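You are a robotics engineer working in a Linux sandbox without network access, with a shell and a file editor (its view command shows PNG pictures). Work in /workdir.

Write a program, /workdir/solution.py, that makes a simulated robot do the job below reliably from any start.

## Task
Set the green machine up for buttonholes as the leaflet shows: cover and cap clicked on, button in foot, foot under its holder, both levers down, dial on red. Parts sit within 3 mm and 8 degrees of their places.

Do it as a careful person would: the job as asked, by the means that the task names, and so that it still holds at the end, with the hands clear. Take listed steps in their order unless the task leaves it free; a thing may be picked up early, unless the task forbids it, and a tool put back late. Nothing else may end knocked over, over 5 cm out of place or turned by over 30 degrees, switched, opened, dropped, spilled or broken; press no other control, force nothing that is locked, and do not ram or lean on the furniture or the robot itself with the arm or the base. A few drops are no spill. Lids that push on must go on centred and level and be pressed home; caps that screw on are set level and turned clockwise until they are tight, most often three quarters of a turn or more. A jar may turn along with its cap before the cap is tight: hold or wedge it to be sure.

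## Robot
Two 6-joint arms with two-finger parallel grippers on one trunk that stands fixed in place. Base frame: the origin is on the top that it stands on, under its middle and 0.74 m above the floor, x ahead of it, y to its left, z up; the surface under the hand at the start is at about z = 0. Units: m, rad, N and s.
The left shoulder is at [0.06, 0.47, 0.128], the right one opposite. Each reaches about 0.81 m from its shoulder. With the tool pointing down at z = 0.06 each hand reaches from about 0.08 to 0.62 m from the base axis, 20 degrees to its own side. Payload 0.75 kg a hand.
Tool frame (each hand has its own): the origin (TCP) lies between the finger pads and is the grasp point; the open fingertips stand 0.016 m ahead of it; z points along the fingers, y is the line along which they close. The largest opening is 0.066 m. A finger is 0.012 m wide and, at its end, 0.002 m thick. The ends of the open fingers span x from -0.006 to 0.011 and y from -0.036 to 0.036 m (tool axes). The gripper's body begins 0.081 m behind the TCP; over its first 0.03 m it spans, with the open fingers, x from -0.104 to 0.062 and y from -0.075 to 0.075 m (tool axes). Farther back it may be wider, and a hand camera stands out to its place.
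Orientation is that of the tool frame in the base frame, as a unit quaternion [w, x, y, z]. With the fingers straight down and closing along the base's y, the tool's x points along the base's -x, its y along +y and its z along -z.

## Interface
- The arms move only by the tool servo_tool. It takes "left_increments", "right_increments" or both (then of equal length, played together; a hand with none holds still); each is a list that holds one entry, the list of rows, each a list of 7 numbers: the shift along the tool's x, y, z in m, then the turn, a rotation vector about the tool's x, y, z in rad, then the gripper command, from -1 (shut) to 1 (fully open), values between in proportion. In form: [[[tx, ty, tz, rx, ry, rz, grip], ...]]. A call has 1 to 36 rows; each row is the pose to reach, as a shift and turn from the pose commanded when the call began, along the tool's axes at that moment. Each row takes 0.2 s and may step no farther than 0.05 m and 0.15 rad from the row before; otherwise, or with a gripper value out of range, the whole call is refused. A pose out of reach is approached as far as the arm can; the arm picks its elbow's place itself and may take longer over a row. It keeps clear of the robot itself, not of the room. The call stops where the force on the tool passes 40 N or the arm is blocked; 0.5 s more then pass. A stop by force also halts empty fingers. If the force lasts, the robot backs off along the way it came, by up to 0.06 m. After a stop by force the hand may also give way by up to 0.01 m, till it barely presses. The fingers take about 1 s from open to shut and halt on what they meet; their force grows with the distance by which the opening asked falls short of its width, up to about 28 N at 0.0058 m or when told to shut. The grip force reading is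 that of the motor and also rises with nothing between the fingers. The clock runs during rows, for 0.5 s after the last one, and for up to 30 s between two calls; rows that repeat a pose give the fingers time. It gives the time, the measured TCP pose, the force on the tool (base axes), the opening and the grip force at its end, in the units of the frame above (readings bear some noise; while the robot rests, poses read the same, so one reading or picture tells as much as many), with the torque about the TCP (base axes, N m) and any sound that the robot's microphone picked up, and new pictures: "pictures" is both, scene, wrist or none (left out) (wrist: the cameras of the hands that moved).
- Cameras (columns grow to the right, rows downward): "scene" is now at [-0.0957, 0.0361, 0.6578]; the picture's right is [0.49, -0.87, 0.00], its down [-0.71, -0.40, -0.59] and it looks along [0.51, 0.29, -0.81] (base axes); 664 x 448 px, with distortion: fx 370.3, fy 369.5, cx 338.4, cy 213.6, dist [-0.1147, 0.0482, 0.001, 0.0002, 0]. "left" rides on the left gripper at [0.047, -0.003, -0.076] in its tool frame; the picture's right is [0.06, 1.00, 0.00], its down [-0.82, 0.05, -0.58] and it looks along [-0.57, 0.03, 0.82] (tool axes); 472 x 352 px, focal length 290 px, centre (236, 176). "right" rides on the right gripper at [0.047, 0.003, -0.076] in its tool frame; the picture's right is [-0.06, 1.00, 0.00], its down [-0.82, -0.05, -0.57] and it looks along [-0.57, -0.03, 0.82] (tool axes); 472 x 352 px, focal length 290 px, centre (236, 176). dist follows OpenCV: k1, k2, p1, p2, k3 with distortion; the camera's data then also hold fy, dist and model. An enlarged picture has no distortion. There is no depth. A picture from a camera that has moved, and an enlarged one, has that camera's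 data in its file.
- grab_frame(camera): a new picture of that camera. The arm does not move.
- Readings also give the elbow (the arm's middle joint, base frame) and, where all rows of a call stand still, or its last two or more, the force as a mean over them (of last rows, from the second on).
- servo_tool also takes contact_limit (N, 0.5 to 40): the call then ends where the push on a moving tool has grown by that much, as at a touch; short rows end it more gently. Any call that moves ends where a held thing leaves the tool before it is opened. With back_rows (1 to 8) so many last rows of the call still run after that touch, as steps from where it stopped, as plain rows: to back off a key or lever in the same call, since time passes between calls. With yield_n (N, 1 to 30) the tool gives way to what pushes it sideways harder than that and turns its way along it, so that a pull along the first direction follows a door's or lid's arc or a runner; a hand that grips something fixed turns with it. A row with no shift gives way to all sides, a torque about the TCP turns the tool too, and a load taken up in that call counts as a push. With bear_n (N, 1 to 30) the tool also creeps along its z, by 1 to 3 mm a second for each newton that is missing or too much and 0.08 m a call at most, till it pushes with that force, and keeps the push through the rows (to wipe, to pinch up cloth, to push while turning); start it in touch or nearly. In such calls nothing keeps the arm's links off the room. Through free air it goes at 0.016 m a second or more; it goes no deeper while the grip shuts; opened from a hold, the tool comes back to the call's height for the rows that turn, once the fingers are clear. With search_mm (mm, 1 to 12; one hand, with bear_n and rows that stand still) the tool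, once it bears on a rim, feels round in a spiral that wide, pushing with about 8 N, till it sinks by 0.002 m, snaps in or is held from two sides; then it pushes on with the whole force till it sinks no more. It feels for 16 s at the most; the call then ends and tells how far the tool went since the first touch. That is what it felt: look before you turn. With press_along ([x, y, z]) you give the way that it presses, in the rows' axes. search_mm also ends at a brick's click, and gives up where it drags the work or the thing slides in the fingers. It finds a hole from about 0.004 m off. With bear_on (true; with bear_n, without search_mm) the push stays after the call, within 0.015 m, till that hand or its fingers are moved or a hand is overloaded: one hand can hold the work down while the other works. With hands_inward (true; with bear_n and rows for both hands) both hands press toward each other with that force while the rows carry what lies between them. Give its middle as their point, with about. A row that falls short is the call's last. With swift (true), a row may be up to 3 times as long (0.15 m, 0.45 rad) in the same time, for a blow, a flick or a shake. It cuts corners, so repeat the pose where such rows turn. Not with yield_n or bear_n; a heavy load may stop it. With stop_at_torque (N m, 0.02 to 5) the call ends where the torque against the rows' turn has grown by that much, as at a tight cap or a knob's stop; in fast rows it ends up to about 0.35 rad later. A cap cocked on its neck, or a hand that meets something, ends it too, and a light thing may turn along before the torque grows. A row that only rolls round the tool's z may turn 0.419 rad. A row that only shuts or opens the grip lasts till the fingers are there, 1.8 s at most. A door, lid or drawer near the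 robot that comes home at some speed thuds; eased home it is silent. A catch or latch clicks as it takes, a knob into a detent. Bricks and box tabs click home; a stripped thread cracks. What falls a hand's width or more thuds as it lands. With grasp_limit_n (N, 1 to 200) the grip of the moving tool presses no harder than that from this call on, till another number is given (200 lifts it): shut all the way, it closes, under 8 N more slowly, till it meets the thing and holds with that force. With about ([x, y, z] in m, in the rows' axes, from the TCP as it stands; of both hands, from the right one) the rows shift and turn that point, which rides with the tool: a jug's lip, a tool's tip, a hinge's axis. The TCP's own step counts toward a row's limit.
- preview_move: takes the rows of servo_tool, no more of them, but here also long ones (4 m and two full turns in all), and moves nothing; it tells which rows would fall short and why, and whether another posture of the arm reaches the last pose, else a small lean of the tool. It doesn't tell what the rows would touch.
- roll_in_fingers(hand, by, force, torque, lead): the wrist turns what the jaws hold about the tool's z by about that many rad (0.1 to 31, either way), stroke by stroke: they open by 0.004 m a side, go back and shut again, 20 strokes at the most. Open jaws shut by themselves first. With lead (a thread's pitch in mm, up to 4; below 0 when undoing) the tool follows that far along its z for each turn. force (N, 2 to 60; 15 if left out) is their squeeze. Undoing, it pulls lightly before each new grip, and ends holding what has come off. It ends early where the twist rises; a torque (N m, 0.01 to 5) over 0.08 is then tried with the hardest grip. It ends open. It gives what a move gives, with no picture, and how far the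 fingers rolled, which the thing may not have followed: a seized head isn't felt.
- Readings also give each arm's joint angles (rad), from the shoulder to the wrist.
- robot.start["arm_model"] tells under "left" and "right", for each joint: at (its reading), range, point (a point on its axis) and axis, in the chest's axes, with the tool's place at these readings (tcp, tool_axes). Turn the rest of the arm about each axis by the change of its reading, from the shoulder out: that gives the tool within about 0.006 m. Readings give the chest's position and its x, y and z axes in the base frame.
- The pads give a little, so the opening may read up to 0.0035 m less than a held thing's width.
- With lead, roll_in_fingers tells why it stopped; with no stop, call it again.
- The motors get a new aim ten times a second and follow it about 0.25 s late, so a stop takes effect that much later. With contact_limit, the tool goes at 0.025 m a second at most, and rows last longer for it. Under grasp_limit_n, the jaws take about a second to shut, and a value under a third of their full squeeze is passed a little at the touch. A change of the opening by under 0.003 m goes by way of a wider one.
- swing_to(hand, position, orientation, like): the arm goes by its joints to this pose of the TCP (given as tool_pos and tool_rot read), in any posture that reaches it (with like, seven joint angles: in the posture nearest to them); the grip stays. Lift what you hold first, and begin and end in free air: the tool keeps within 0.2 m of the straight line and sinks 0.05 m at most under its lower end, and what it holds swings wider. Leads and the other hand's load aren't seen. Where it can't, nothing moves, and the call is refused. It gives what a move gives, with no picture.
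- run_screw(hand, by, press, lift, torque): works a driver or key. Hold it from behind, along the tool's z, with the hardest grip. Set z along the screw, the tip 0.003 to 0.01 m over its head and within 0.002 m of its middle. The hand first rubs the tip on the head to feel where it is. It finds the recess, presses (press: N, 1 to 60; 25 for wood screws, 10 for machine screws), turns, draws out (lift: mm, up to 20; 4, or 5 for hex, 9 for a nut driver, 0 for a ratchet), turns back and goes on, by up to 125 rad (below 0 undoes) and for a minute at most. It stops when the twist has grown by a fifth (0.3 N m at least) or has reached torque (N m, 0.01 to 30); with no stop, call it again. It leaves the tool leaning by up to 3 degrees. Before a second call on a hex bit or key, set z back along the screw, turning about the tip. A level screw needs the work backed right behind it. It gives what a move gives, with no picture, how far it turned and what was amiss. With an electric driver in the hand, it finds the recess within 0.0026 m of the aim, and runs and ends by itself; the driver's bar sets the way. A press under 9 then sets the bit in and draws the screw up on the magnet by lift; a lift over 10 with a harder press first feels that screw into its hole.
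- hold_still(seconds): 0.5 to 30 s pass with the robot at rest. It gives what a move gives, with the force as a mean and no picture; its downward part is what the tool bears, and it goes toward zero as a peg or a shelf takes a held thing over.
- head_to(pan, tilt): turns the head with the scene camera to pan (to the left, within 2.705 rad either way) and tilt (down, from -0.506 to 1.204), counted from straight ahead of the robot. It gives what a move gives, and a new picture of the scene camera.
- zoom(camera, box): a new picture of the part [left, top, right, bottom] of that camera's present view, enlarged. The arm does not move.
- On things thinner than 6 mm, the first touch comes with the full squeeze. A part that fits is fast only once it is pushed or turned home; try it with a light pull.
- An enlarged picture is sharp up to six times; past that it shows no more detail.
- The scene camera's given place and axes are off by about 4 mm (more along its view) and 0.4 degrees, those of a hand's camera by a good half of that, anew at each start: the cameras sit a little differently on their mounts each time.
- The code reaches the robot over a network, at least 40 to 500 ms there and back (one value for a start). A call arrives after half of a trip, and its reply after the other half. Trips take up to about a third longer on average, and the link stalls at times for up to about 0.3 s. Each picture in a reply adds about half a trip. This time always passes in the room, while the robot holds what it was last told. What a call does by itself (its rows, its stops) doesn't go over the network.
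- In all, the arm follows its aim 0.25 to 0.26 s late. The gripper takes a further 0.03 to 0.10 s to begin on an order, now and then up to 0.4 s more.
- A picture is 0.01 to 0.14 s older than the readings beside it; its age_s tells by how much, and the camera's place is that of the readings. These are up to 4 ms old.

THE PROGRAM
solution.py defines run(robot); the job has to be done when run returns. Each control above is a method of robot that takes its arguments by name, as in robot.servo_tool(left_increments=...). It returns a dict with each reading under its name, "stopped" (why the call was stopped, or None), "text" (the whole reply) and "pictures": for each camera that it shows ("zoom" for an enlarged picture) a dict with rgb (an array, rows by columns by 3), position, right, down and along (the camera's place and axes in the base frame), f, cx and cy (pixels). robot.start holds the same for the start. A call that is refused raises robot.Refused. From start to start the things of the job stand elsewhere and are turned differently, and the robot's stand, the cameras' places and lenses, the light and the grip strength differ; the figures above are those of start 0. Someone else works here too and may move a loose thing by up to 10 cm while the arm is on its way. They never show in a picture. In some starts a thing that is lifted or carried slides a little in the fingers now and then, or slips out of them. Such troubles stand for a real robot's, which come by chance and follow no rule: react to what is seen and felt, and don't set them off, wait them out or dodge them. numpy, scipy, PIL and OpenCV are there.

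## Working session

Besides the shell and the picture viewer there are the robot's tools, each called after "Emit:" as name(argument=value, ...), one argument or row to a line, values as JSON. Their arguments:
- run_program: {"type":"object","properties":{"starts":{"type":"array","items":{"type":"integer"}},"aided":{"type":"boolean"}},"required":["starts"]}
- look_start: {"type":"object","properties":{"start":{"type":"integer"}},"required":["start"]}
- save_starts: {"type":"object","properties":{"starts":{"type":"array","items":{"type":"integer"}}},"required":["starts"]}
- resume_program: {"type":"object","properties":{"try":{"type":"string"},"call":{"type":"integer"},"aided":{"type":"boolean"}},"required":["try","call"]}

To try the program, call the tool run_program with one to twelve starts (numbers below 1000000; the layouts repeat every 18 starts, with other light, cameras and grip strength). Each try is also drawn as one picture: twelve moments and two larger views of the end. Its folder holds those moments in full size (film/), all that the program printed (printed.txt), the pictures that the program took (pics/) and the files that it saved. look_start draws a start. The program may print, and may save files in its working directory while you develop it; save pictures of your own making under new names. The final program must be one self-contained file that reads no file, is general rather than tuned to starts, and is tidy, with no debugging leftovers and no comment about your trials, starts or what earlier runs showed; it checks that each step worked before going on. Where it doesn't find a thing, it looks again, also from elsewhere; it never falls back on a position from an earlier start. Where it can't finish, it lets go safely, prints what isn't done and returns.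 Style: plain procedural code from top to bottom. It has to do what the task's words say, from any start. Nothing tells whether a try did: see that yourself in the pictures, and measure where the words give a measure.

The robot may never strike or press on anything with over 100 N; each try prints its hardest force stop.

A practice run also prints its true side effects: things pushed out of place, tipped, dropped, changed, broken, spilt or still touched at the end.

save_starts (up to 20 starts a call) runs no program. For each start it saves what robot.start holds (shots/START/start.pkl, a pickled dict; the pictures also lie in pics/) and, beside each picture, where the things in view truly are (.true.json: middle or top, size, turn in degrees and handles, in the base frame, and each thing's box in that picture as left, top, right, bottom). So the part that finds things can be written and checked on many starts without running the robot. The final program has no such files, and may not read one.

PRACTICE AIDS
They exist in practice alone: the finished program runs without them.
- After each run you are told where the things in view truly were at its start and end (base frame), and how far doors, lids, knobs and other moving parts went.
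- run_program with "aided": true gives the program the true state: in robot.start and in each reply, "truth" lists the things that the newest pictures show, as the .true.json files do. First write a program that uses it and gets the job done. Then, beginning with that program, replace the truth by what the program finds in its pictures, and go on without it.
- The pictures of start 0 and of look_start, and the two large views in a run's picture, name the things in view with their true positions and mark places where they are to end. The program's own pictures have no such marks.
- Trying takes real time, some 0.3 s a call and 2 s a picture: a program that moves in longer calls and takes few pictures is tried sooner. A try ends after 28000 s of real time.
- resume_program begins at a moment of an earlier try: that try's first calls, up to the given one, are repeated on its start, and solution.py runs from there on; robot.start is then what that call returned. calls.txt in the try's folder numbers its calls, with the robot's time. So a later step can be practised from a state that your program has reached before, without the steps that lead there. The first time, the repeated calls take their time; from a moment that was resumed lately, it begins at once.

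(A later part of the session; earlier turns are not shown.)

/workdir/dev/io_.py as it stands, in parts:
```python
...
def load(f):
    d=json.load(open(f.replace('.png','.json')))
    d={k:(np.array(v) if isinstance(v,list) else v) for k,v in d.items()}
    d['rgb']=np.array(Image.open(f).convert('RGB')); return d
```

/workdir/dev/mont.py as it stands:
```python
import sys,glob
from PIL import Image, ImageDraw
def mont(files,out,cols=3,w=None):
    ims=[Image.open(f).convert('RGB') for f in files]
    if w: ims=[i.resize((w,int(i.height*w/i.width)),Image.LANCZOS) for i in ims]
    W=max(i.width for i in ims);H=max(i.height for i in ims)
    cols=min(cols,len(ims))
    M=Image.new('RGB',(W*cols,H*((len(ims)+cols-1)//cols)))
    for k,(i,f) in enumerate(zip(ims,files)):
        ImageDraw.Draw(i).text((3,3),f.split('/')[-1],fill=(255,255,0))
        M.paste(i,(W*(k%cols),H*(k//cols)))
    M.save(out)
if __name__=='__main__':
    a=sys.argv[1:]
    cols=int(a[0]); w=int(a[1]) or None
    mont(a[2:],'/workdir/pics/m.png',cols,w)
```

```bash
cd /workdir; cat src/a_geom.py src/b_edges.py src/c_kin.py
```

```text
"""Sets the green sewing machine up for buttonholes, in the order of its leaflet.

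Every thing is known by a small model of its edges. Fitting these models to the pictures tells
where the things are, where the hand truly is and how a part lies in the fingers.
Shapes are given in mm, all else in m and rad; poses are 4 x 4 matrices.
"""
import cv2
import numpy as np
from scipy.spatial.transform import Rotation

MM = 0.001
DEG = np.pi / 180
X, Y, Z = np.eye(3)


# ---------------------------------------------------------------- poses

def unit(v):
    v = np.asarray(v, float)
    return v / np.maximum(np.linalg.norm(v, axis=-1, keepdims=True), 1e-12)


def pose(place=(0, 0, 0), turn=(0, 0, 0)):
    """The pose with this place and this turn (a matrix or a rotation vector)."""
    turn = np.asarray(turn, float)
    T = np.eye(4)
    T[:3, :3] = turn if turn.ndim == 2 else cv2.Rodrigues(turn)[0]
    T[:3, 3] = place
    return T


def inv(T):
    return pose(-T[:3, :3].T @ T[:3, 3], T[:3, :3].T)


def apply(T, points):
    return np.asarray(points, float) @ T[:3, :3].T + T[:3, 3]


def turn_of(T):
    return Rotation.from_matrix(T[:3, :3]).as_rotvec()


def yaw_of(T):
    return np.arctan2(T[1, 0] - T[0, 1], T[0, 0] + T[1, 1])


def wrap(angle):
    return (angle + np.pi) % (2 * np.pi) - np.pi


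def shifted(T, by):
    return pose(by) @ T


def turned(T, by, about):
    return pose(about, by) @ pose(-np.asarray(about)) @ T


def tool_axes(heading, lean=0.0):
    """Fingers down, the hand's camera facing heading, the fingertips leant that way by lean."""
    return (pose(turn=Z * heading) @ pose(turn=-Y * lean))[:3, :3] @ np.diag([-1.0, 1.0, -1.0])


# ---------------------------------------------------------------- edge models
# A row of a model: point, tangent, direction to the inside, outward normal of the face that has
# to be seen (or 0), the change of colour from outside to inside (or 0: any), radius of a limb.

ANY = (0, 0, 0)
DARK = (-0.58, -0.58, -0.58)
LIGHT = (0.58, 0.58, 0.58)
RED = (0.75, -0.55, -0.35)
CREAM = (0.95, -0.1, 0.1)
BLUE = (-0.7, 0.0, 0.7)
YELLOW = (0.4, 0.4, -0.8)


def edge_rows(points, tangents, inside, face, tone, limb=0.0):
    n = len(points)
    columns = [np.asarray(points) * MM, unit(tangents), unit(inside), face, tone]
    return np.column_stack([np.broadcast_to(c, (n, 3)) for c in columns] + [np.full(n, limb * MM)])


def line(a, b, inside, face=Z, tone=ANY, step=2.5):
    a, b = np.array(a, float), np.array(b, float)
    n = max(2, int(np.linalg.norm(b - a) / step))
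    return edge_rows(a + np.outer((np.arange(n) + 0.5) / n, b - a), b - a, inside, face, tone)


def circle(centre, radius, tone=ANY, face=Z, span=(0, 360), n=None):
    """A level circle; with face 'out' or 'in' it is seen only where its wall faces the camera."""
    n = n or int(np.clip(radius * 3.5, 14, 56) * (span[1] - span[0]) / 360 + 1)
    a = (span[0] + (np.arange(n) + 0.5) / n * (span[1] - span[0])) * DEG
    out = np.column_stack([np.cos(a), np.sin(a), 0 * a])
    if isinstance(face, str):
        face = out if face == 'out' else -out
    return edge_rows(np.asarray(centre) + radius * out, np.cross(Z, out), -out, face, tone)


def rectangle(low, high, tone=ANY, corner=0.5, step=2.5, face=None):
    """The sides of a rectangle that is level or faces the robot, less its corners."""
    low, high = np.array(low, float), np.array(high, float)
    flat = int(np.argmin(high - low))
    face = (Z if flat == 2 else -X) if face is None else face
    rows = []
    for along in {0, 1, 2} - {flat}:
        across = 3 - flat - along
        for at, sign in ((low, 1), (high, -1)):
            a, b = at.copy(), at.copy()
            a[along], b[along] = low[along] + corner, high[along] - corner
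            rows.append(line(a, b, sign * np.eye(3)[across], face, tone, step))
    return np.vstack(rows)


def limbs(centre, low, high, radius, tone=ANY, step=2.5):
    """The two outlines of an upright cylinder."""
    n = max(2, int((high - low) / step))
    points = [(*centre, z) for z in low + (np.arange(n) + 0.5) / n * (high - low)]
    return np.vstack([edge_rows(points, Z, X, ANY, tone, side * radius) for side in (1, -1)])


def box(x, y, z):
    return np.array([[x[0], y[0], z[0]], [x[1], y[1], z[1]]], float) * MM


def drum(radius, low, high, centre=(0, 0)):
    return np.array([*centre, radius, low, high], float) * MM


def model(edges, boxes=(), drums=()):
    """Edges, with the boxes and upright cylinders that may hide them."""
    return {'edges': np.vstack(edges), 'boxes': list(boxes), 'drums': list(drums)}


def hidden(shape, points, eye):
    """Which points the shape hides from the eye, all in the shape's own frame."""
    ray = eye - points
    ray[np.abs(ray) < 1e-9] = 1e-9
    least = 1.0 * MM / np.linalg.norm(ray, axis=1)
    out = np.zeros(len(points), bool)
    for low, high in shape['boxes']:
        a, b = (low - points) / ray, (high - points) / ray
        out |= np.minimum(np.maximum(a, b).min(1), 1) - np.maximum(np.minimum(a, b).max(1), 0) > least
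    for cx, cy, radius, low, high in shape['drums']:
        off = points[:, :2] - (cx, cy)
        square = (ray[:, :2] ** 2).sum(1)
        middle = -(off * ray[:, :2]).sum(1) / square
        half = np.sqrt(np.maximum(middle ** 2 - ((off ** 2).sum(1) - radius ** 2) / square, 0))
        a, b = (low - points[:, 2]) / ray[:, 2], (high - points[:, 2]) / ray[:, 2]
        enter = np.maximum(np.maximum(middle - half, np.minimum(a, b)), 0)
        out |= np.minimum(np.minimum(middle + half, np.maximum(a, b)), 1) - enter > least
    return out


# ---------------------------------------------------------------- fitting models to pictures
# A view holds a picture, its lens, the camera's pose and the things that may stand in the way.

def make_view(picture, camera):
    rgb = picture['rgb']
    return {'rgb': rgb, 'log': np.log(rgb.astype(np.float32) + 24), 'camera': camera, 'f': picture['f'],
            'centre': np.array([picture['cx'], picture['cy']]) - 0.5, 'screens': [], 'mask': None, 'cache': {}}


def camera_of(picture):
    axes = np.column_stack([picture['right'], picture['down'], picture['along']])
    return pose(picture['position'], Rotation.from_matrix(axes).as_matrix())


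def project(view, points):
    d = apply(inv(view['camera']), points)
    return view['centre'] + view['f'] * d[..., :2] / np.maximum(d[..., 2:], 1e-3)


def on_level(view, pixels, height):
    """The points at this height that the pixels show."""
    flat = (np.asarray(pixels, float) - view['centre']) / view['f']
    ray = np.concatenate([flat, np.ones_like(flat[..., :1])], -1) @ view['camera'][:3, :3].T
    eye = view['camera'][:3, 3]
    return eye + ray * ((height - eye[2]) / np.minimum(ray[..., 2:], -1e-6))


def in_sight(view, pixels, margin=3):
    h, w = view['rgb'].shape[:2]
    ok = ((pixels > margin) & (pixels < (w - 1 - margin, h - 1 - margin))).all(1)
    if view['mask'] is not None:
        ok[ok] = view['mask'][pixels[ok, 1].astype(int), pixels[ok, 0].astype(int)] == 0
    return ok


def outline(view, shape, T):
    """The edge points that the view should show: in space, in the picture, their normals, their tones."""
    e = shape['edges']
    eye = apply(inv(T), view['camera'][:3, 3])
    points, inside = e[:, 0:3].copy(), e[:, 6:9].copy()
    limb = e[:, 15] != 0
    side = unit(np.cross(e[limb, 3:6], eye - points[limb])) * e[limb, 15:]
    points[limb] += side
    inside[limb] = -unit(side)
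    facing = (e[:, 9:12] * unit(eye - points)).sum(1)
    ok = ((facing > 0.12) | ~e[:, 9:12].any(1)) & ~hidden(shape, points, eye)
    world = apply(T, points)
    for other, place in view['screens']:
        if other is not shape:
            ok &= ~hidden(other, apply(inv(place), world), apply(inv(place), view['camera'][:3, 3]))
    pixels = project(view, world)
    along = unit(project(view, apply(T, points + 1e-4 * e[:, 3:6])) - pixels)
    normals = along[:, ::-1] * (1, -1)
    normals *= np.where(((project(view, apply(T, points + 1e-4 * inside)) - pixels) * normals).sum(1) < 0, -1, 1)[:, None]
    ok &= in_sight(view, pixels) & (apply(inv(view['camera']), world)[:, 2] > 0.02)
    return world[ok], pixels[ok], normals[ok], e[ok, 12:15]


def slopes(view, shrink):
    """The picture's colour gradients, at a fraction of its size."""
    if shrink not in view['cache']:
        image = cv2.GaussianBlur(view['log'], (0, 0), 0.9 * shrink)[::shrink, ::shrink]
        view['cache'][shrink] = [cv2.Sobel(image, cv2.CV_32F, *d, scale=0.125) for d in ((1, 0), (0, 1))]
    return view['cache'][shrink]


def strength(across, along, tone):
    """How much of an edge of that tone the gradients across and along it show."""
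    any_tone = ~tone.any(-1)
    plain = np.sqrt((across ** 2).sum(-1))
    return (np.where(any_tone, 0.8 * plain, (across * tone).sum(-1))
            - 0.7 * np.sqrt((along ** 2).sum(-1)) * np.where(any_tone, 1.0, 0.6))


def shift_scores(view, shape, T, reach, shrink):
    """How well the outline matches when it is shifted by up to reach pixels."""
    _, pixels, normals, tones = outline(view, shape, T)
    n = int(np.ceil(reach / shrink))
    if len(pixels) < 8:
        return np.zeros((2 * n + 1, 2 * n + 1))
    key = (shrink, n)
    if key not in view['cache']:
        view['cache'][key] = [cv2.copyMakeBorder(g, n, n + 1, n, n + 1, cv2.BORDER_CONSTANT) for g in slopes(view, shrink)]
    gx, gy = view['cache'][key]
    total = np.zeros((2 * n + 1, 2 * n + 1), np.float32)
    chosen = np.linspace(0, len(pixels) - 1, min(len(pixels), 160)).astype(int)
    for (u, v), (a, b), tone in zip(np.round(pixels[chosen] / shrink).astype(int),
                                    normals[chosen].astype(np.float32), tones[chosen].astype(np.float32)):
        wx, wy = gx[v:v + 2 * n + 1, u:u + 2 * n + 1], gy[v:v + 2 * n + 1, u:u + 2 * n + 1]
        s = np.maximum(strength(wx * a + wy * b, wy * a - wx * b, tone), 0)
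        total += s / (s + 0.035)
    return total / len(chosen)


def nearest_edges(view, pixels, normals, tones, reach):
    """The way from each point along its normal to the best edge, and how clear that edge is."""
    steps = np.arange(-reach - 1, reach + 1.01, 0.5, dtype=np.float32)
    grid = (pixels[:, None] + steps[None, :, None] * normals[:, None]).astype(np.float32)
    gx, gy = (cv2.remap(g, grid[..., 0], grid[..., 1], cv2.INTER_CUBIC) for g in slopes(view, 1))
    a, b = normals[:, 0, None, None], normals[:, 1, None, None]
    s = strength(gx * a + gy * b, gy * a - gx * b, tones[:, None])
    peak = (s[:, 1:-1] >= s[:, :-2]) & (s[:, 1:-1] >= s[:, 2:]) & (s[:, 1:-1] > 0)
    clear = np.where(peak, s[:, 1:-1] / (np.abs(s[:, 1:-1]) + 0.025), 0)
    best = np.argmax(clear * np.exp(-0.5 * (steps[1:-1] / reach) ** 2), 1)
    i = np.arange(len(best))
    before, at, after = s[i, best], s[i, best + 1], s[i, best + 2]
    way = steps[best + 1] + 0.25 * np.clip((after - before) / np.maximum(2 * at - before - after, 1e-6), -1, 1)
    return way, clear[i, best]


def freedoms(about, shift, turn, axes=np.eye(3)):
    """Ways in which a pose may be off: columns of shift and turn, one standard deviation each."""
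    shift, turn = np.broadcast_to(shift, 3), np.broadcast_to(turn, 3)
    columns = [np.r_[a * s, 0, 0, 0] for a, s in zip(axes.T, shift) if s]
    columns += [np.r_[np.cross(about, a), a] * t for a, t in zip(axes.T, turn) if t]
    return np.array(columns).T


def pixel_motion(view, world, free):
    """How the pixels of these points move with each freedom."""
    moves = free[:3].T[None] + np.cross(free[3:].T[None], world[:, None])
    moves = moves @ view['camera'][:3, :3]
    d = apply(inv(view['camera']), world)[:, None]
    return view['f'] * (moves[..., :2] - moves[..., 2:] * d[..., :2] / d[..., 2:]) / d[..., 2:]


def displaced(T, twist):
    """The pose after a small motion, which is carried out about the pose's own origin."""
    place = T[:3, 3]
    return shifted(turned(T, twist[3:], place), twist[:3] + np.cross(twist[3:], place))


def refine(views, shape, T, free, start=None, reaches=(6, 4, 3, 2, 2)):
    """Draws the model onto the edges near it. Gives its pose, the share of its edges that were met, and
    the freedoms that are left."""
    x = np.zeros(free.shape[1]) if start is None else start.copy()
    met, normal_matrix = 0.0, np.eye(len(x))
    for reach in reaches:
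        rows, ways, clears = [], [], []
        for view in views:
            world, pixels, normals, tones = outline(view, shape, displaced(T, free @ x))
            if len(world):
                way, clear = nearest_edges(view, pixels, normals, tones, reach)
                rows.append((pixel_motion(view, world, free) * normals[:, None]).sum(-1))
                ways.append(way)
                clears.append(clear)
        if sum(map(len, ways)) < 10:
            return T, 0.0, free
        J, way, clear = np.vstack(rows), np.concatenate(ways), np.concatenate(clears)
        step = np.zeros(len(x))
        for scale in (reach / 2, reach / 3, reach / 4, reach / 4):
            weight = clear ** 2 / (1 + ((way - J @ step) / scale) ** 2) ** 2 / max(1.0, reach / 2) ** 2
            normal_matrix = (J.T * weight) @ J + np.eye(len(x))
            step = np.linalg.solve(normal_matrix, (J.T * weight) @ way - x)
        x += step
        met = float(np.mean(np.minimum(clear / 0.45, 1) * np.exp(-0.5 * ((way - J @ step) / 0.9) ** 2)))
    return displaced(T, free @ x), met, free @ np.linalg.cholesky(np.linalg.inv(normal_matrix))


def fit(view, shape, T, free, reach, guesses=None, tries=3):
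    """Seeks the model within reach pixels of its pose, or of several guesses at it, and refines the best finds.
    A guess is a pose and a start among the freedoms."""
    shrink = int(np.clip(round(reach / 14), 1, 4))
    finds = []
    for guess, start in guesses or [(T, np.zeros(free.shape[1]))]:
        scores = shift_scores(view, shape, displaced(guess, free @ start), reach, shrink)
        tops = (scores == cv2.dilate(scores, np.ones((5, 5)))) & (scores > 0.85 * scores.max())
        for v, u in np.argwhere(tops):
            finds.append((-scores[v, u], len(finds), guess, start, (np.array([u, v]) - len(scores) // 2) * shrink))
    best = (T, 0.0, free)
    for _, _, guess, start, shift in sorted(finds)[:tries]:
        middle = outline(view, shape, displaced(guess, free @ start))[0].mean(0, keepdims=True)
        motion = pixel_motion(view, middle, free)[0]
        start = start + motion @ np.linalg.solve(motion.T @ motion + 0.01 * np.eye(2), shift)
        found = refine([view], shape, guess, free, start, (3 + 2 * shrink, 3 + shrink, 4, 3, 3, 2, 2))
        best = max(best, found, key=lambda f: f[1])
    return best


def spread(view, shape, T, free, most=15):
    """Starts among the freedoms that cover the changes of the outline's form, which no shift makes up for."""
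    world = outline(view, shape, T)[0]
    starts = [np.zeros(free.shape[1])]
    if len(world) >= 8:
        motion = pixel_motion(view, world, free)
        form = (motion - motion.mean(0)).transpose(0, 2, 1).reshape(-1, free.shape[1]) / np.sqrt(len(world))
        _, sizes, ways = np.linalg.svd(form, full_matrices=False)
        for size, way in zip(sizes[:2], ways):
            n = min(int(size * 2 / 3.5), 2)
            starts = [s + way * k * 4.0 / (2 * n + 1) for s in starts for k in range(-n, n + 1)]
    return [(T, s) for s in sorted(starts, key=np.linalg.norm)[:most]]


# ---------------------------------------------------------------- the arms' geometry

UPPER_ARM, FOREARM, HAND, ELBOW_SET = 0.30585, 0.3, 0.1997, 0.1959
JOINT_LOW = np.array([-3.054, -1.815, 0.30, -3.054, -1.832, -3.054])
JOINT_HIGH = np.array([3.054, 1.221, 3.106, 3.054, 2.199, 3.054])
SHOULDER = {'left': np.array([0.06, 0.47, 0.128]), 'right': np.array([0.06, -0.47, 0.128])}
MIRROR = {'left': np.array([-1, 1, 1, -1, 1, -1]), 'right': np.ones(6)}
OTHER = {'left': 'right', 'right': 'left'}


def links(hand, q):
    """The frames of the six joints (each turns about its z or y) and, last, of the tool."""
    frames = [pose(SHOULDER[hand], Z * q[0])]
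    elbow = UPPER_ARM * np.array([np.sin(ELBOW_SET), 0, np.cos(ELBOW_SET)])
    for place, turn in ((0, Y * q[1]), (elbow, Y * q[2]), (0, Z * q[3]), (Z * FOREARM, Y * q[4]), (0, Z * q[5])):
        frames.append(frames[-1] @ pose(place, turn))
    return frames + [frames[-1] @ pose(Z * HAND)]


def joint_twists(hand, q):
    """How the tool moves with each joint: columns of shift (at the base's origin) and turn."""
    frames = links(hand, q)[:6]
    axes = [frame[:3, k] for frame, k in zip(frames, (2, 1, 1, 2, 1, 2))]
    return np.array([np.r_[np.cross(frame[:3, 3], axis), axis] for frame, axis in zip(frames, axes)]).T


def joints_for(hand, T):
    """The joint angles for a tool pose, elbow up and wrist bent forward; None if it is too far."""
    wrist = T[:3, 3] - HAND * T[:3, 2] - SHOULDER[hand]
    out, far = np.hypot(wrist[0], wrist[1]), np.linalg.norm(wrist)
    cosine = (far ** 2 - UPPER_ARM ** 2 - FOREARM ** 2) / (2 * UPPER_ARM * FOREARM)
    if abs(cosine) > 1:
        return None
    bend = np.arccos(cosine)
    upper = np.arctan2(out, wrist[2]) - np.arctan2(FOREARM * np.sin(bend), UPPER_ARM + FOREARM * cosine)
    q = [np.arctan2(wrist[1], wrist[0]), upper - ELBOW_SET, bend + ELBOW_SET]
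    R = (pose(turn=Z * q[0]) @ pose(turn=Y * (q[1] + q[2])))[:3, :3].T @ T[:3, :3]
    return np.array(q + [np.arctan2(R[1, 2], R[0, 2]), np.arccos(np.clip(R[2, 2], -1, 1)), np.arctan2(R[2, 1], -R[2, 0])])
```

```bash
cd /workdir; cat dev/dv.py dev/base2.py dev/parts.py dev/mach.py dev/fing.py dev/calib.py dev/t.py; ls runs/*/pics | head -150
```

```text
import sys,glob,os,pickle,json; sys.path.insert(0,'/workdir/dev')
from io_ import load
from PIL import Image
import numpy as np
np.set_printoptions(suppress=True,precision=3,linewidth=160)
for f in sorted(glob.glob('/workdir/src/[a-y]_*.py')): exec(compile(open(f).read(),f,'exec'))
def overlay(view,items,k=2,crop=None):
    im=cv2.resize(view['rgb'],None,fx=k,fy=k,interpolation=cv2.INTER_CUBIC)
    for (shape,T),col in zip(items,[(255,0,255),(0,255,255),(255,255,0),(0,255,0)]*9):
        _,px,n,t=outline(view,shape,T)
        for p in px: cv2.circle(im,tuple(np.round(((p+.5)*k-.5)*16).astype(int).tolist()),16,col,-1,cv2.LINE_AA,4)
    return im
def sheet(ims,cols,out='/workdir/pics/m.png'):
    W=max(i.shape[1] for i in ims);H=max(i.shape[0] for i in ims); cols=min(cols,len(ims))
    M=np.zeros((H*((len(ims)+cols-1)//cols),W*cols,3),np.uint8)
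    for k,i in enumerate(ims): M[H*(k//cols):H*(k//cols)+i.shape[0],W*(k%cols):W*(k%cols)+i.shape[1]]=i
    Image.fromarray(M).save(out)
def lview(f):
    p=load(f); return make_view(p,camera_of(p))
def show(T): return f"{(T[:3,3]*1000).round(2)} {np.degrees(turn_of(T)).round(2)}"
def ortho(v,ax,val,r0,r1,k=8,T=np.eye(4),grid=10):
    """plane axis=val (mm); horizontal range r0 of the first other axis, vertical r1 (upwards)"""
    o=[i for i in range(3) if i!=ax]
    a=np.arange(r0[0],r0[1],np.sign(r0[1]-r0[0])/k); b=np.arange(r1[1],r1[0],-np.sign(r1[1]-r1[0])/k)
    P=np.zeros((len(b),len(a),3)); P[...,ax]=val; P[...,o[0]]=a[None]; P[...,o[1]]=b[:,None]
    px=project(v,apply(T,P/1000)).astype(np.float32)
    im=cv2.remap(v['rgb'],px[...,0],px[...,1],cv2.INTER_CUBIC)
    im=np.clip(im*(170/np.percentile(im,90)),0,255).astype(np.uint8); g=im.copy()
    for t in range(-1000,1000,grid):
        if min(r0)<t<max(r0): c=int(abs(t-r0[0])*k); cv2.line(g,(c,0),(c,9999),(0,0,255)); cv2.putText(im,str(t),(c+1,12),0,.4,(255,255,0));cv2.putText(g,str(t),(c+1,12),0,.4,(255,255,0))
        if min(r1)<t<max(r1): c=int(abs(r1[1]-t)*k); cv2.line(g,(0,c),(9999,c),(0,0,255)); cv2.putText(im,str(t),(1,c-1),0,.4,(255,255,0));cv2.putText(g,str(t),(1,c-1),0,.4,(255,255,0))
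    return cv2.addWeighted(im,.65,g,.35,0)
import pickle,time
np.set_printoptions(suppress=True,precision=3,linewidth=160)
S={'cmd':{}, 'grip':{'left':1.0,'right':1.0},'log':[]}
def rd(h,r=None):
    r=r or S['r']; q=r[h+'_tool_rot']
    return pose(r[h+'_tool_pos'],Rotation.from_quat([*q[1:],q[0]]).as_matrix())
def begin(robot):
    S['robot']=robot; S['r']=robot.start
    for h in ('left','right'): S['cmd'][h]=rd(h)
def play(h,Ts,tag='',**kw):
    C=S['cmd'][h]; rows=[]
    for T in Ts:
        D=inv(C)@T; rows.append([*map(float,D[:3,3]),*map(float,turn_of(D)),S['grip'][h]])
    r=S['r']=S['robot'].servo_tool(**{h+'_increments':[rows]},**kw)
    S['cmd'][h]=rd(h) if r['stopped'] else Ts[-1]
    if r['stopped']: print(r['stopped'])
    S['log'].append(dict(h=h,tag=tag,cmd=Ts[-1],read=rd(h),q=r[h+'_joint angles'],f=r[h+'_ft_force'],tq=r[h+'_torque'],gap=r[h+'_finger_gap'],t=r['t']))
    return r
def path(A,B,step=0.03,turn=0.12):
    w=turn_of(B@inv(A)); d=B[:3,3]-A[:3,3]
    n=int(max(1,np.ceil(np.linalg.norm(d)/step),np.ceil(np.linalg.norm(w)/turn)))
    return [pose(A[:3,3]+d*k/n,pose(turn=w*k/n)[:3,:3]@A[:3,:3]) for k in range(1,n+1)]
def move(h,T,tag='',**kw):
    return play(h,path(S['cmd'][h],T)+[T],tag,**kw)
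def P(p,heading,lean): return pose(p,tool_axes(heading*DEG,lean*DEG))
def zoomat(cam,u,v,k):
    W,H=(664,448) if cam=='scene' else (472,352)
    w,h=W/k,H/k
    l=min(max(u-w/2,0),W-w); t=min(max(v-h/2,0),H-h)
    return S['robot'].zoom(camera=cam,box=[int(l),int(t),int(l+w),int(t+h)])['pictures']['zoom']
def snap(h,k=None,u=236,v=176):
    p=zoomat(h,u,v,k) if k else S['robot'].grab_frame(camera=h)['pictures'][h]
    S['log'][-1].setdefault('pics',[]).append(p); return p
def done(): pickle.dump(S['log'],open('log.pkl','wb'))
from calib import *
def O(p): return type('o',(),p)
def basket(p):
    g=O(p)
    return model([circle((0,0,14),g.r),circle((0,0,14),g.rc),circle((0,0,g.zi),g.ri),circle((0,0,0),17.5,DARK,'out'),limbs((0,0),1,13,17.5,DARK),
      circle((g.dx,0,g.dz),g.dr,LIGHT),line((18,g.w,g.dz),(g.tx,g.w,g.dz),-Y,Z,ANY,1),line((18,-g.w,g.dz),(g.tx,-g.w,g.dz),Y,Z,ANY,1),line((g.tx,-g.w,g.dz),(g.tx,g.w,g.dz),-X,Z,ANY,1)],drums=[drum(17,0,12)])
def reel(p):
    g=O(p)
    return model([circle((0,0,54),g.r),circle((0,0,54),g.r1,RED),circle((0,0,54),g.r2,tuple(-np.array(RED))),circle((0,0,g.zh),g.rh,DARK),limbs((0,0),4,50,g.rt,RED),circle((0,0,0),15,ANY,'out'),circle((0,0,g.zl),g.rt,ANY,'out')],drums=[drum(13.5,0,52)])
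def spindle(p):
    g=O(p)
    return model([circle((0,0,g.z1),g.r),circle((0,0,g.z0),13,ANY,'out'),limbs((0,0),25,88,g.rr),circle((0,0,90),g.rt),limbs((0,0),1,11,g.rp,ANY,1),limbs((0,0),13,21,13,ANY,1)],drums=[drum(12.5,12.5,21),drum(2,22,88)])
def felt(p):
    g=O(p); return model([circle((0,0,4),g.r),circle((0,0,4),g.ri,DARK),circle((0,0,0),14,ANY,'out')])
def button(p):
    g=O(p); return model([circle((0,0,g.z),g.r,BLUE),circle((0,0,g.zi),g.ri)]+[circle((g.d*np.cos(a),g.d*np.sin(a),g.zh),g.rh,DARK,n=8) for a in g.a/10+np.arange(4)*np.pi/2])
def bobbin(p):
    g=O(p); return model([circle((0,0,12),g.r),circle((0,0,12),g.ri,DARK),circle((0,0,0),g.r,ANY,'out'),limbs((0,0),1.5,10.5,g.rt,RED,1.5)]+[circle((g.d*np.cos(a),g.d*np.sin(a),12),g.rd,RED,n=10) for a in g.a/10+np.arange(6)*np.pi/3],drums=[drum(9.5,0,11.5)])
def cap(p):
    g=O(p); return model([circle((0,0,g.z),g.r),circle((0,0,0),14,ANY,'out'),circle((0,0,15),g.r1),circle((0,0,15),g.ri,DARK),limbs((0,0),4,14,g.r2,ANY,1.5)],drums=[drum(7.5,2,14.5)])
def cover(p):
    g=O(p); return model([rectangle((-g.a,-g.b,g.t),(g.a,g.b,g.t),DARK,1),rectangle((-g.c,g.y0,11),(g.c,g.y1,11),ANY,1,1.5)]+[line((-g.c,y,g.t),(g.c,y,g.t),-n,n,ANY) for y,n in((g.y0,-Y),(g.y1,Y))],[box((-12,12),(g.y0+.5,g.y1-.5),(2,10.5))])
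def cam(p):
    g=O(p); return model([circle((0,0,15),g.r),circle((0,0,15),g.ri,DARK,span=(-45,225)),line((-3.5,g.f,15),(3.5,g.f,15),Y,Z,DARK,1),rectangle((-g.lx,g.y0,15),(g.lx,g.y1,15),(0.2,-0.9,0.35),0.3,1.5),circle((0,0,g.zb),g.r,ANY,'out')]
      +[circle((0,0,g.zb),g.rt,YELLOW,span=(a-6,a+6),n=4) for a in g.a*6+np.arange(10)*36]+[circle((0,0,g.zb),g.rb,YELLOW,span=(a+11,a+25),n=4) for a in g.a*6+np.arange(10)*36],drums=[drum(17.5,0,14.5)])
L=pickle.load(open('../runs/008_start4/log.pkl','rb'))
spec={'black bobbin basket':(basket,dict(r=17,rc=12.3,zi=12.5,ri=10.7,dx=20,dz=5,dr=1.8,w=3.2,tx=22.5),0),
'silk reel':(reel,dict(r=15,r1=12.6,r2=5.2,zh=52.5,rh=3.5,rt=14.3,zl=2.5),0),
'long spool spindle':(spindle,dict(z1=21,z0=12,r=13,rr=2.7,rt=1.7,rp=3.7),0),
'red felt washer':(felt,dict(r=14,ri=3.4),14),
'coat button':(button,dict(z=3.5,r=10,zi=5,ri=8,d=3,zh=4,rh=1,a=7.85),14),
'plastic bobbin':(bobbin,dict(r=10.2,ri=3.2,rt=9.5,d=6.7,rd=2.1,a=0),0),
'reel cap':(cap,dict(z=2.5,r=14,r1=7.7,ri=3,r2=8),0),
'smoked well cover':(cover,dict(a=32.5,b=21.5,t=2.5,c=13,y0=-20,y1=-14),0)}
if __name__=='__main__':
  ims=[]
  for n,(b,par,z) in spec.items():
    es=[e for e in L[1:] if e['tag']==n][(1 if 'felt' in n else 0):]; t=es[0]['truth']
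    T=pose([*t['centre'][:2],z*MM],Z*t['yaw']*DEG)
    if 'basket' in n: T=T@pose([-0.0025,0,0])
    vs=[]
    for e in es:
        p=e['pics'][0]; v=make_view(p,camera_of(p)); fr=freedoms(v['camera'][:3,3],0.006,0.03)
        F,m,_=fit(v,b(par),T,fr,110,spread(v,b(par),T,fr),8); v['camera']=T@inv(F)@v['camera']; vs.append(v); print(n,round(m,2),end=' ')
    par=calibrate(b,par,vs,Ts=[T]*len(vs),sig=(0.004,0.02),psig=1.0,reaches=(6,5,4,3,3,2,2))
    for v in vs[-2:]:
        c=project(v,apply(T,[0,0,t['size'][2]/2]))*1.3; im=overlay(v,[(b(par),T)],1.3); im=cv2.getRectSubPix(im,(330,330),tuple(map(float,c))); ims.append(im)
  sheet(ims,6)
from calib import *
from tri import V
def build(p):
    g=type('o',(),p); zb=g.zb
    E=[rectangle((g.wx0,g.wy0,zb),(g.wx1,g.wy1,zb),ANY),
       rectangle((g.wx0+g.lw,g.wy0+g.lw,zb-g.ld),(g.wx1-g.lw,g.wy1-g.lw,zb-g.ld),DARK),
       circle((g.rx,g.ry,g.rz),g.ro,LIGHT,span=(-70,250)),circle((g.rx,g.ry,g.rz),g.ri,DARK,span=(-70,250)),
       circle((g.rx,g.dy,g.dz),g.dr,LIGHT),
       rectangle((g.px0,g.py0,zb),(g.px1,g.py1,zb),ANY),
       circle((g.sx,g.sy0,zb),g.sr,ANY),circle((g.sx,g.sy1,zb),g.sr,ANY)]
    for y in (g.b0,g.b1,g.b2,g.b3): E.append(rectangle((g.bx0,y-g.bw,zb),(g.bx1,y+g.bw,zb),DARK))
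    E+=[rectangle((g.fx,g.ly0,g.lz0),(g.fx,g.ly1,g.lz1),CREAM,5,4),rectangle((g.cx,g.dy0,g.dz0),(g.cx,g.dy1,g.dz1),CREAM,6,4),
        rectangle((g.cx,g.my0,g.mz0),(g.cx,g.my1,g.mz1),RED),rectangle((g.fx,g.ty0,g.tz0),(g.fx,g.ty1,g.tz1),DARK,0.2,4),
        circle((g.ox,g.oy,g.zt),g.orr,CREAM),circle((g.hx,g.hy,g.zt),g.hr,ANY),circle((g.hx,g.hy,g.zt),g.hi,DARK),
        circle((g.ox,g.oy,g.zs),g.srr,ANY,span=(-120,120))]
    B=[box((275,g.wx0-.3),(-210,90),(0,zb-.2)),box((g.wx1+.3,400),(-210,90),(0,zb-.2)),box((275,400),(g.wy1+.3,90),(0,zb-.2)),box((275,400),(-210,g.wy0-.3),(0,zb-.2)),
       box((322,386),(-210,50),(172,235)),box((322,386),(-10,50),(142,235)),box((296,386),(-210,-122),(70,215)),box((343,362),(20,36),(78,142)),box((278,295),(-175,-150),(140,172))]
    return model(E,B)
par=dict(zb=68,wx0=286,wx1=330,wy0=-5.6,wy1=60.7,lw=2,ld=2,rx=307.7,ry=27.5,rz=58,ro=20,ri=18,dy=0.5,dz=52,dr=2,px0=331,px1=374,py0=-5.8,py1=60.6,sx=366.2,sy0=-1,sy1=54,sr=3,
 b0=33.8,b1=29.8,b2=25.3,b3=21.2,bw=1.2,bx0=335,bx1=357,fx=321,ly0=-123.6,ly1=-18,lz0=178.5,lz1=219.6,cx=295,dy0=-203,dy1=-131,dz0=103.6,dz1=202.4,my0=-198.5,my1=-192,mz0=163,mz1=176,ty0=29,ty1=31,tz0=147.3,tz1=223.3,
 ox=352,oy=-69,zt=236,orr=25,hx=354,hy=-164,hr=8,hi=4,zs=245,srr=5)
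if __name__=='__main__':
    from io_ import load
    D='/workdir/runs/005_start6/pics/'
    for k in('011','013'): V[k]=lview(D+k+'_zoom.png')
    for k in('006','009','011'):
        v=V[k]=lview(D+k+'_zoom.png')
        T,m,_=fit(v,build(par),np.eye(4),freedoms(v['camera'][:3,3],0.006,0.03),50,tries=6); print(k,m,show(T)); v['camera']=inv(T)@v['camera']
    del V['013']
    ks=sorted(V); groups=[0 if k<'005' else i-2 for i,k in enumerate(ks)]
    par=calibrate(build,par,[V[k] for k in ks],groups=groups,sig=[(0.002,0.004)]+[(0.01,0.05)]*20,reaches=(8,6,5,4,4,3,3,2,2,2,2))
    pickle.dump((par,{k:V[k]['camera'] for k in V}),open('mach.pkl','wb'))
    sheet([overlay(V[k],[(build(par),np.eye(4))],1.4 if k>'005' else 1) for k in ['003','004','006','009','011','021','023','031','034']],3)
from calib import *
def build1(p,gap):
    g=type('o',(),p); E=[]
    for s in (1,-1):
        y=gap/2+g.y0
        E.append(line((g.xb,s*(y+g.t),16),(g.xb+g.ax*40,s*(y+g.t+g.ay*40),-24),(-1,0,0),ANY,DARK,2))
        E.append(line((g.xa,s*y,16),(g.xa-g.bx*50,s*(y+g.by*50),-34),(0,s,0),ANY,DARK,2))
        E.append(line((g.xa,s*y,g.zt),(g.xb,s*y,g.zt),(0,s,0),ANY,DARK,0.8))
    return model(E)
par=dict(xa=-3,xb=7,t=1.5,y0=0,ax=0.3,ay=0.33,bx=0.27,by=0.03,zt=16)
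def tv(p,r,h):
    q=r[h+'_tool_rot']; T=pose(r[h+'_tool_pos'],Rotation.from_quat([*q[1:],q[0]]).as_matrix())
    return make_view(p,inv(T)@camera_of(p))
views=[];gaps=[];groups=[];n=0; cams={'left':[],'right':[]}
for s in range(18):
    r=pickle.load(open(f'../shots/{s}/start.pkl','rb'))
    for h in ('left','right'):
        v=tv(r['pictures'][h],r,h); cams[h].append(np.r_[v['camera'][:3,3]*1000,np.degrees(turn_of(v['camera']))])
        if s<12: views.append(v);gaps.append(r[h+'_finger_gap']*1000);groups.append(n);n+=1
for h in cams: print(h,np.mean(cams[h],0),np.std(cams[h],0))
for run,g in (('007_start0',0),):
    for e in pickle.load(open(f'../runs/{run}/log.pkl','rb')):
        if e['tag']=='grip':
            p=e['pics'][0]; v=make_view(p,views[0]['camera'].copy()); views.append(v); gaps.append(e['gap']*1000); groups.append(g)
print(gaps[-5:])
# per-view gap: wrap through outline by giving each view its own shape
import calib
real=calib.outline
for v,g in zip(views,gaps): v['gap']=g
calib.outline=lambda v,sh,T: real(v,sh.setdefault(v['gap'],build1(sh['p'],v['gap'])) if v['gap'] not in sh else sh[v['gap']],T)
c0=[v['camera'].copy() for v in views]
sc={k:(0.02 if k in('ax','ay','bx','by') else 1) for k in par}
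par=calibrate(lambda p:{'p':{k:p[k]*sc[k] for k in p}},{k:par[k]/sc[k] for k in par},views,groups=groups,sig=(0.0015,0.003),reaches=(14,12,10,8,6,5,4,3,2,2),fixed=('zt',))
par={k:par[k]*sc[k] for k in par}; print(par)
d=np.array([np.r_[(v['camera']-c)[:3,3]*1000,np.degrees(turn_of(v['camera']@inv(c)))] for v,c in zip(views[:24],c0)]); print(d.mean(0),d.std(0))
sheet([overlay(v,[(build1(par,v['gap']),np.eye(4))],1) for v in views[:4]+views[-4:]],4)
from dv import *
def calibrate(build,par,views,fixed=(),Ts=None,sig=(0.01,0.05),reaches=(8,6,5,4,3,3,2,2,2),groups=None,psig=3.0,extra=None):
    """free model params + free camera pose for each group of views"""
    names=[k for k in par if k not in fixed]; par=dict(par); p0=dict(par)
    groups=groups or list(range(len(views))); ng=max(groups)+1
    Ts=Ts or [np.eye(4)]*len(views)
    cam0=[v['camera'].copy() for v in views]
    tot=np.zeros(6*ng)
    for reach in reaches:
        sh=build(par); shs=[build({**par,n:par[n]+1e-5}) for n in names]
        Js,W,C=[],[],[]
        for v,g,T in zip(views,groups,Ts):
            w,px,n,t=outline(v,sh,T)
            if len(w)==0: continue
            way,clear=nearest_edges(v,px,n,t,reach)
            J=np.zeros((len(w),len(names)+6*ng))
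            for i,s in enumerate(shs):
                p2=outline(v,s,T)[1]
                if p2.shape==px.shape: J[:,i]=((p2-px)*n).sum(1)/1e-5*psig
            sg=sig[g] if isinstance(sig,list) else sig
            free=freedoms(v['camera'][:3,3],*sg)
            J[:,len(names)+6*g:len(names)+6*g+6]=(pixel_motion(v,w,free)*n[:,None]).sum(-1)
            Js.append(J);W.append(way);C.append(clear)
        J,way,clear=np.vstack(Js),np.concatenate(W),np.concatenate(C)
        x=np.r_[[(par[n]-p0[n])/psig for n in names],tot]; step=np.zeros(len(x))
        for sc in (reach/2,reach/3,reach/4,reach/4):
            wt=clear**2/(1+((way-J@step)/sc)**2)**2/max(1,reach/2)**2
            H=(J.T*wt)@J+np.eye(len(x)); step=np.linalg.solve(H,(J.T*wt)@way-x)
        for i,n in enumerate(names): par[n]+=step[i]*psig
        tot+=step[len(names):]
        for v,g in zip(views,groups):
            sg=sig[g] if isinstance(sig,list) else sig
            tw=freedoms(v['camera'][:3,3],*sg)@step[len(names)+6*g:len(names)+6*g+6]
            v['camera']=displaced(v['camera'],-tw)
    sd=np.sqrt(np.diag(np.linalg.inv(H)))*psig
    print('median resid',np.median(np.abs(way-J@step)).round(2))
    print(', '.join(f'{n}={par[n]:.2f}'+(f'(±{sd[i]:.1f})' if sd[i]>0.25 else '') for i,n in enumerate(names)))
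    return par
CAMP={'left':np.array([0.047,-0.003,-0.076])}
def run(robot):
  try:
    begin(robot); h='left'
    r=robot.head_to(pan=0.6,tilt=0.95); sv=make_view(r['pictures']['scene'],camera_of(r['pictures']['scene']))
    tiles=[]
    for x,y in ((0.13,0.14),(0.13,0.40),(0.37,0.14),(0.37,0.40)):
        tiles.append(zoomat('scene',*project(sv,[x,y,0.0]),1250/sv['f']))
    r=robot.head_to(pan=0.0,tilt=0.9); sv=make_view(r['pictures']['scene'],camera_of(r['pictures']['scene']))
    T={t['name']:t for t in r['truth']+robot.start['truth']}
    off=np.array(T['green pattern dial']['centre'])-[0.285,-0.162,0.156]
    tiles.append(zoomat('scene',*project(sv,off+[0.35,-0.06,0.15]),1100/sv['f']))
    S['log'].append(dict(tag='tiles',pics=tiles,truth=T))
    if off[1]<0.01:
        for hd in (60,0):
            move(h,P([0.2,0.5,0.3],hd,-20)); snap(h)
        return
    for n in ['black bobbin basket','silk reel','long spool spindle','yellow buttonhole cam','red felt washer','coat button','grey sliding foot','plastic bobbin','reel cap','smoked well cover']:
        for dh,lean,dist in ((0,-30,0.21),(45,0,0.25),(-45,22,0.31)):
            c=np.array(T[n]['centre']); az=np.degrees(np.arctan2(c[1]-0.47,c[0]-0.06))
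            if n=='long spool spindle': dist+=0.06
            R=tool_axes((az+dh)*DEG,lean*DEG); p=c-R@unit([-0.57,0.03,0.82])*dist-R@CAMP[h]
            q=joints_for(h,pose(p,R))
            if q is None or (q>JOINT_HIGH).any() or np.hypot(p[0]-0.06,p[1]-0.47)<0.09: continue
            r=move(h,pose(p,R),n,pictures='wrist'); v=make_view(r['pictures'][h],camera_of(r['pictures'][h]))
            T.update({t['name']:t for t in r['truth']}); S['log'][-1]['truth']=T[n]
            snap(h,{'grey sliding foot':2.2,'long spool spindle':2.8,'smoked well cover':3,'silk reel':3}.get(n,4)*dist/0.24,*project(v,np.array(T[n]['centre'])))
  finally: done()
runs/002_start0/pics:
000_left.json
000_left.png
000_right.json
000_right.png
000_scene.json
000_scene.png
001_scene.json
001_scene.png
002_zoom.json
002_zoom.png
003_zoom.json
003_zoom.png
004_zoom.json
004_zoom.png
005_zoom.json
005_zoom.png
006_zoom.json
006_zoom.png
007_zoom.json
007_zoom.png
008_zoom.json
008_zoom.png
009_zoom.json
009_zoom.png
010_zoom.json
010_zoom.png
011_zoom.json
011_zoom.png
012_zoom.json
012_zoom.png
013_zoom.json
013_zoom.png
014_zoom.json
014_zoom.png
015_zoom.json
015_zoom.png
016_zoom.json
016_zoom.png

runs/003_start0/pics:
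000_left.json
000_left.png
000_right.json
000_right.png
000_scene.json
000_scene.png
001_scene.json
001_scene.png
002_zoom.json
002_zoom.png
003_zoom.json
003_zoom.png
004_zoom.json
004_zoom.png
005_zoom.json
005_zoom.png
006_zoom.json
006_zoom.png
008_left.json
008_left.png
008_scene.json
008_scene.png
009_zoom.json
009_zoom.png
010_left.json
010_left.png
010_scene.json
010_scene.png
011_zoom.json
011_zoom.png
012_left.json
012_left.png
012_scene.json
012_scene.png
013_zoom.json
013_zoom.png
015_left.json
015_left.png
015_scene.json
015_scene.png
016_zoom.json
016_zoom.png

runs/004_start1/pics:
000_left.json
000_left.png
000_right.json
000_right.png
000_scene.json
000_scene.png
001_left.json
001_left.png
002_zoom.json
002_zoom.png
003_left.json
003_left.png
005_zoom.json
005_zoom.png
006_left.json
006_left.png
007_zoom.json
007_zoom.png
008_left.json
008_left.png
010_zoom.json
010_zoom.png
011_left.json
011_left.png
012_zoom.json
012_zoom.png
013_left.json
013_left.png
015_zoom.json
015_zoom.png
016_left.json
016_left.png
017_zoom.json
017_zoom.png
018_left.json
018_left.png
020_zoom.json
020_zoom.png
021_left.json
021_left.png
022_zoom.json
022_zoom.png
023_left.json
023_left.png
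025_zoom.json
025_zoom.png

runs/005_start5/pics:
000_left.json
000_left.png
000_right.json
000_right.png
000_scene.json
000_scene.png
001_zoom.json
001_zoom.png
002_left.json
002_left.png
003_zoom.json
003_zoom.png
004_left.json
004_left.png
006_zoom.json
006_zoom.png
007_left.json
```

View /workdir/start0/pics/000_scene.png

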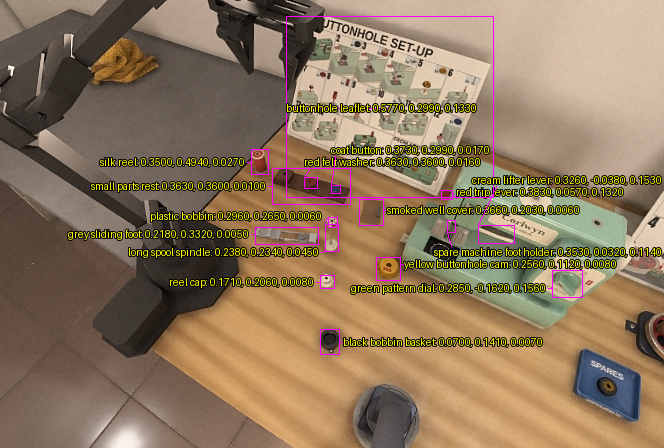

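```bash
cd /workdir; for i in 002 003 004 005 006 007 008 009 010 011 012 013 014 015 016; do python3 -c "
import json,sys
d=json.load(open('runs/002_start0/pics/${i}_zoom.json'));print('$i',d.get('f'),d.get('cx'),d.get('cy'))"; done; python3 dev/mont.py 4 400 runs/002_start0/pics/0{02,03,04,05,06,07,08,09,10,11,12,13,14,15,16}_zoom.png
```

```text
002 2398.7 583.9 496.4
003 2405.0 190.1 496.5
004 2377.0 -200.0 496.0
005 2411.3 584.1 201.1
006 2417.7 189.9 201.0
007 2392.5 -201.7 201.3
008 2395.6 583.6 -93.3
009 2401.9 190.2 -93.6
010 2374.0 -199.3 -92.5
011 1052.2 384.8 94.4
012 1052.2 58.2 94.4
013 1052.2 384.8 -159.7
014 1052.2 58.2 -159.7
015 1052.2 675.1 -159.7
016 1052.2 675.1 94.4
```

View /workdir/pics/m.png

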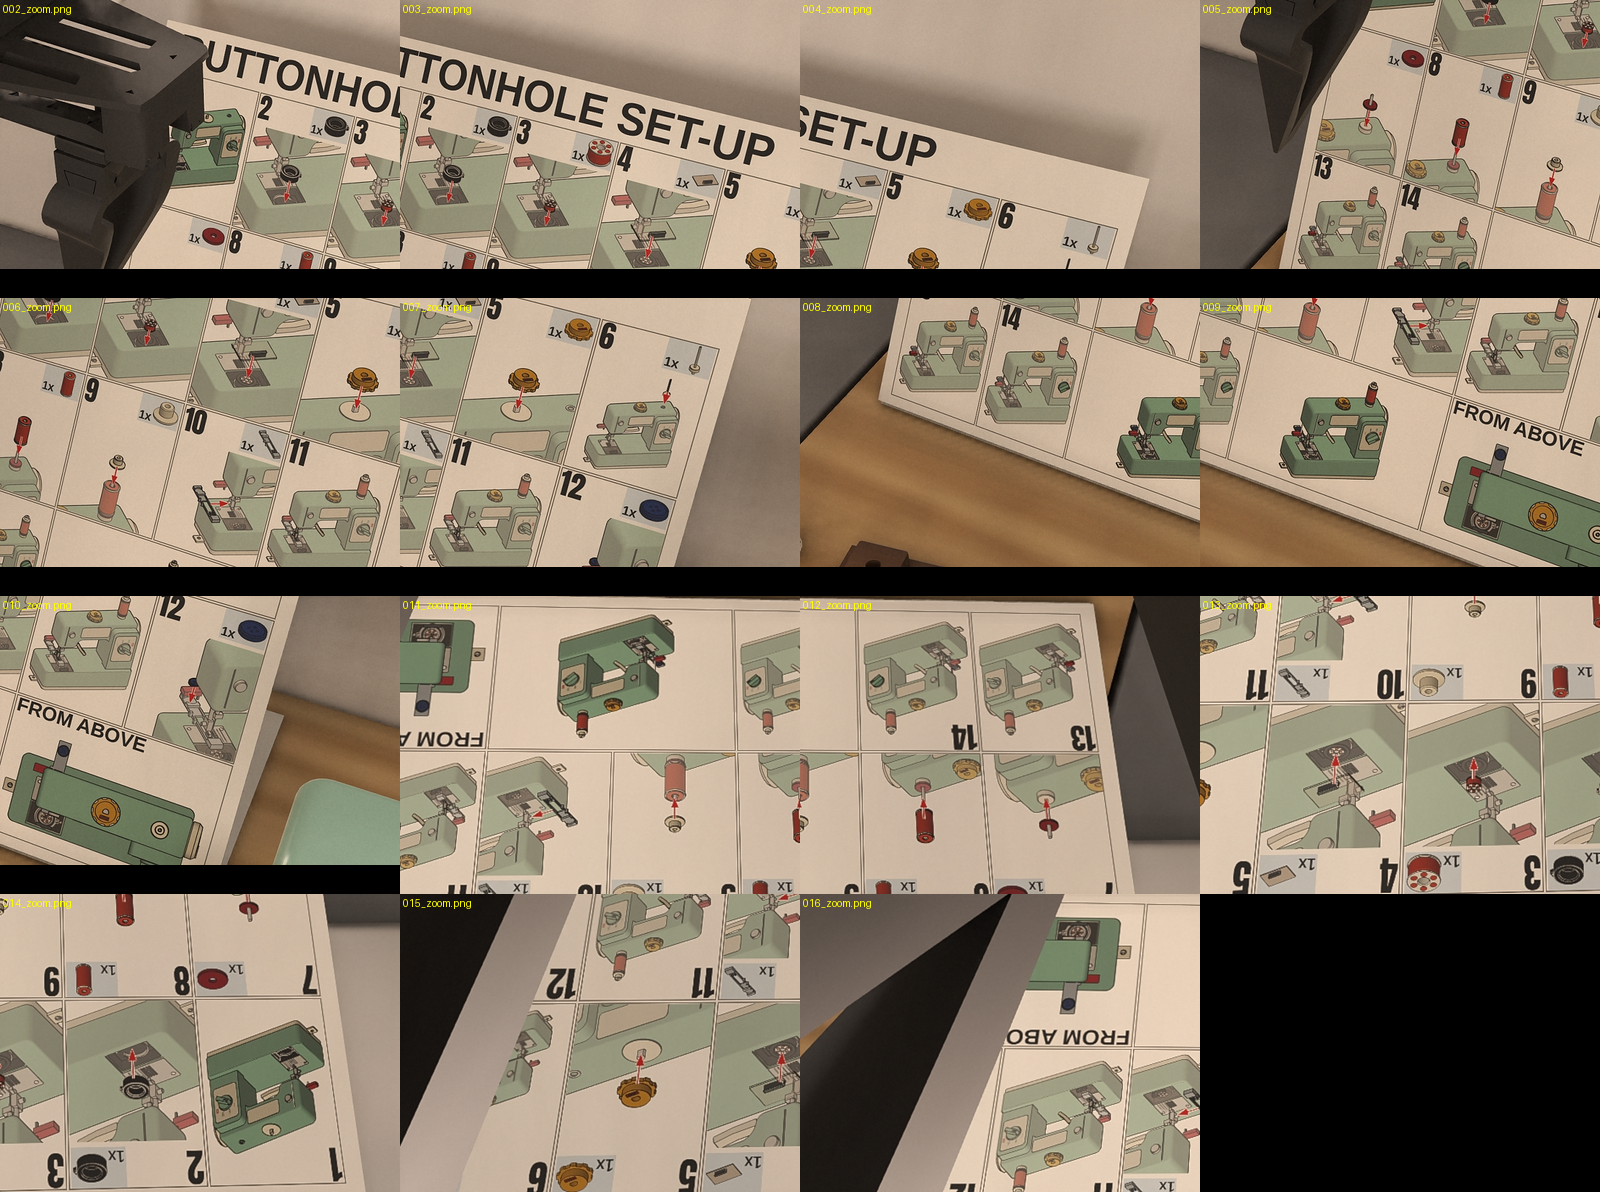

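```bash
cd /workdir; python3 - <<'E'
from PIL import Image
import numpy as np
D='runs/002_start0/pics/'
def c(n,box,k,rot=0):
    im=Image.open(D+n+'_zoom.png').convert('RGB'); 
    im=im.crop(box); im=im.resize((int(im.width*k),int(im.height*k)),Image.LANCZOS)
    return im.rotate(rot,expand=True)
print(Image.open(D+'013_zoom.png').size,Image.open(D+'010_zoom.png').size)
a=c('013',(20,120,260,320),3,180); b=c('010',(0,160,360,448),2.2); d=c('006',(280,170,480,448),2.4); e=c('010',(240,0,480,260),2.6)
M=Image.new('RGB',(1520,1300)); M.paste(a,(0,0)); M.paste(b,(725,0)); M.paste(d,(0,630)); M.paste(e,(700,630)); M.save('pics/m.png')
E
```

```text
(472, 352) (664, 447)
```

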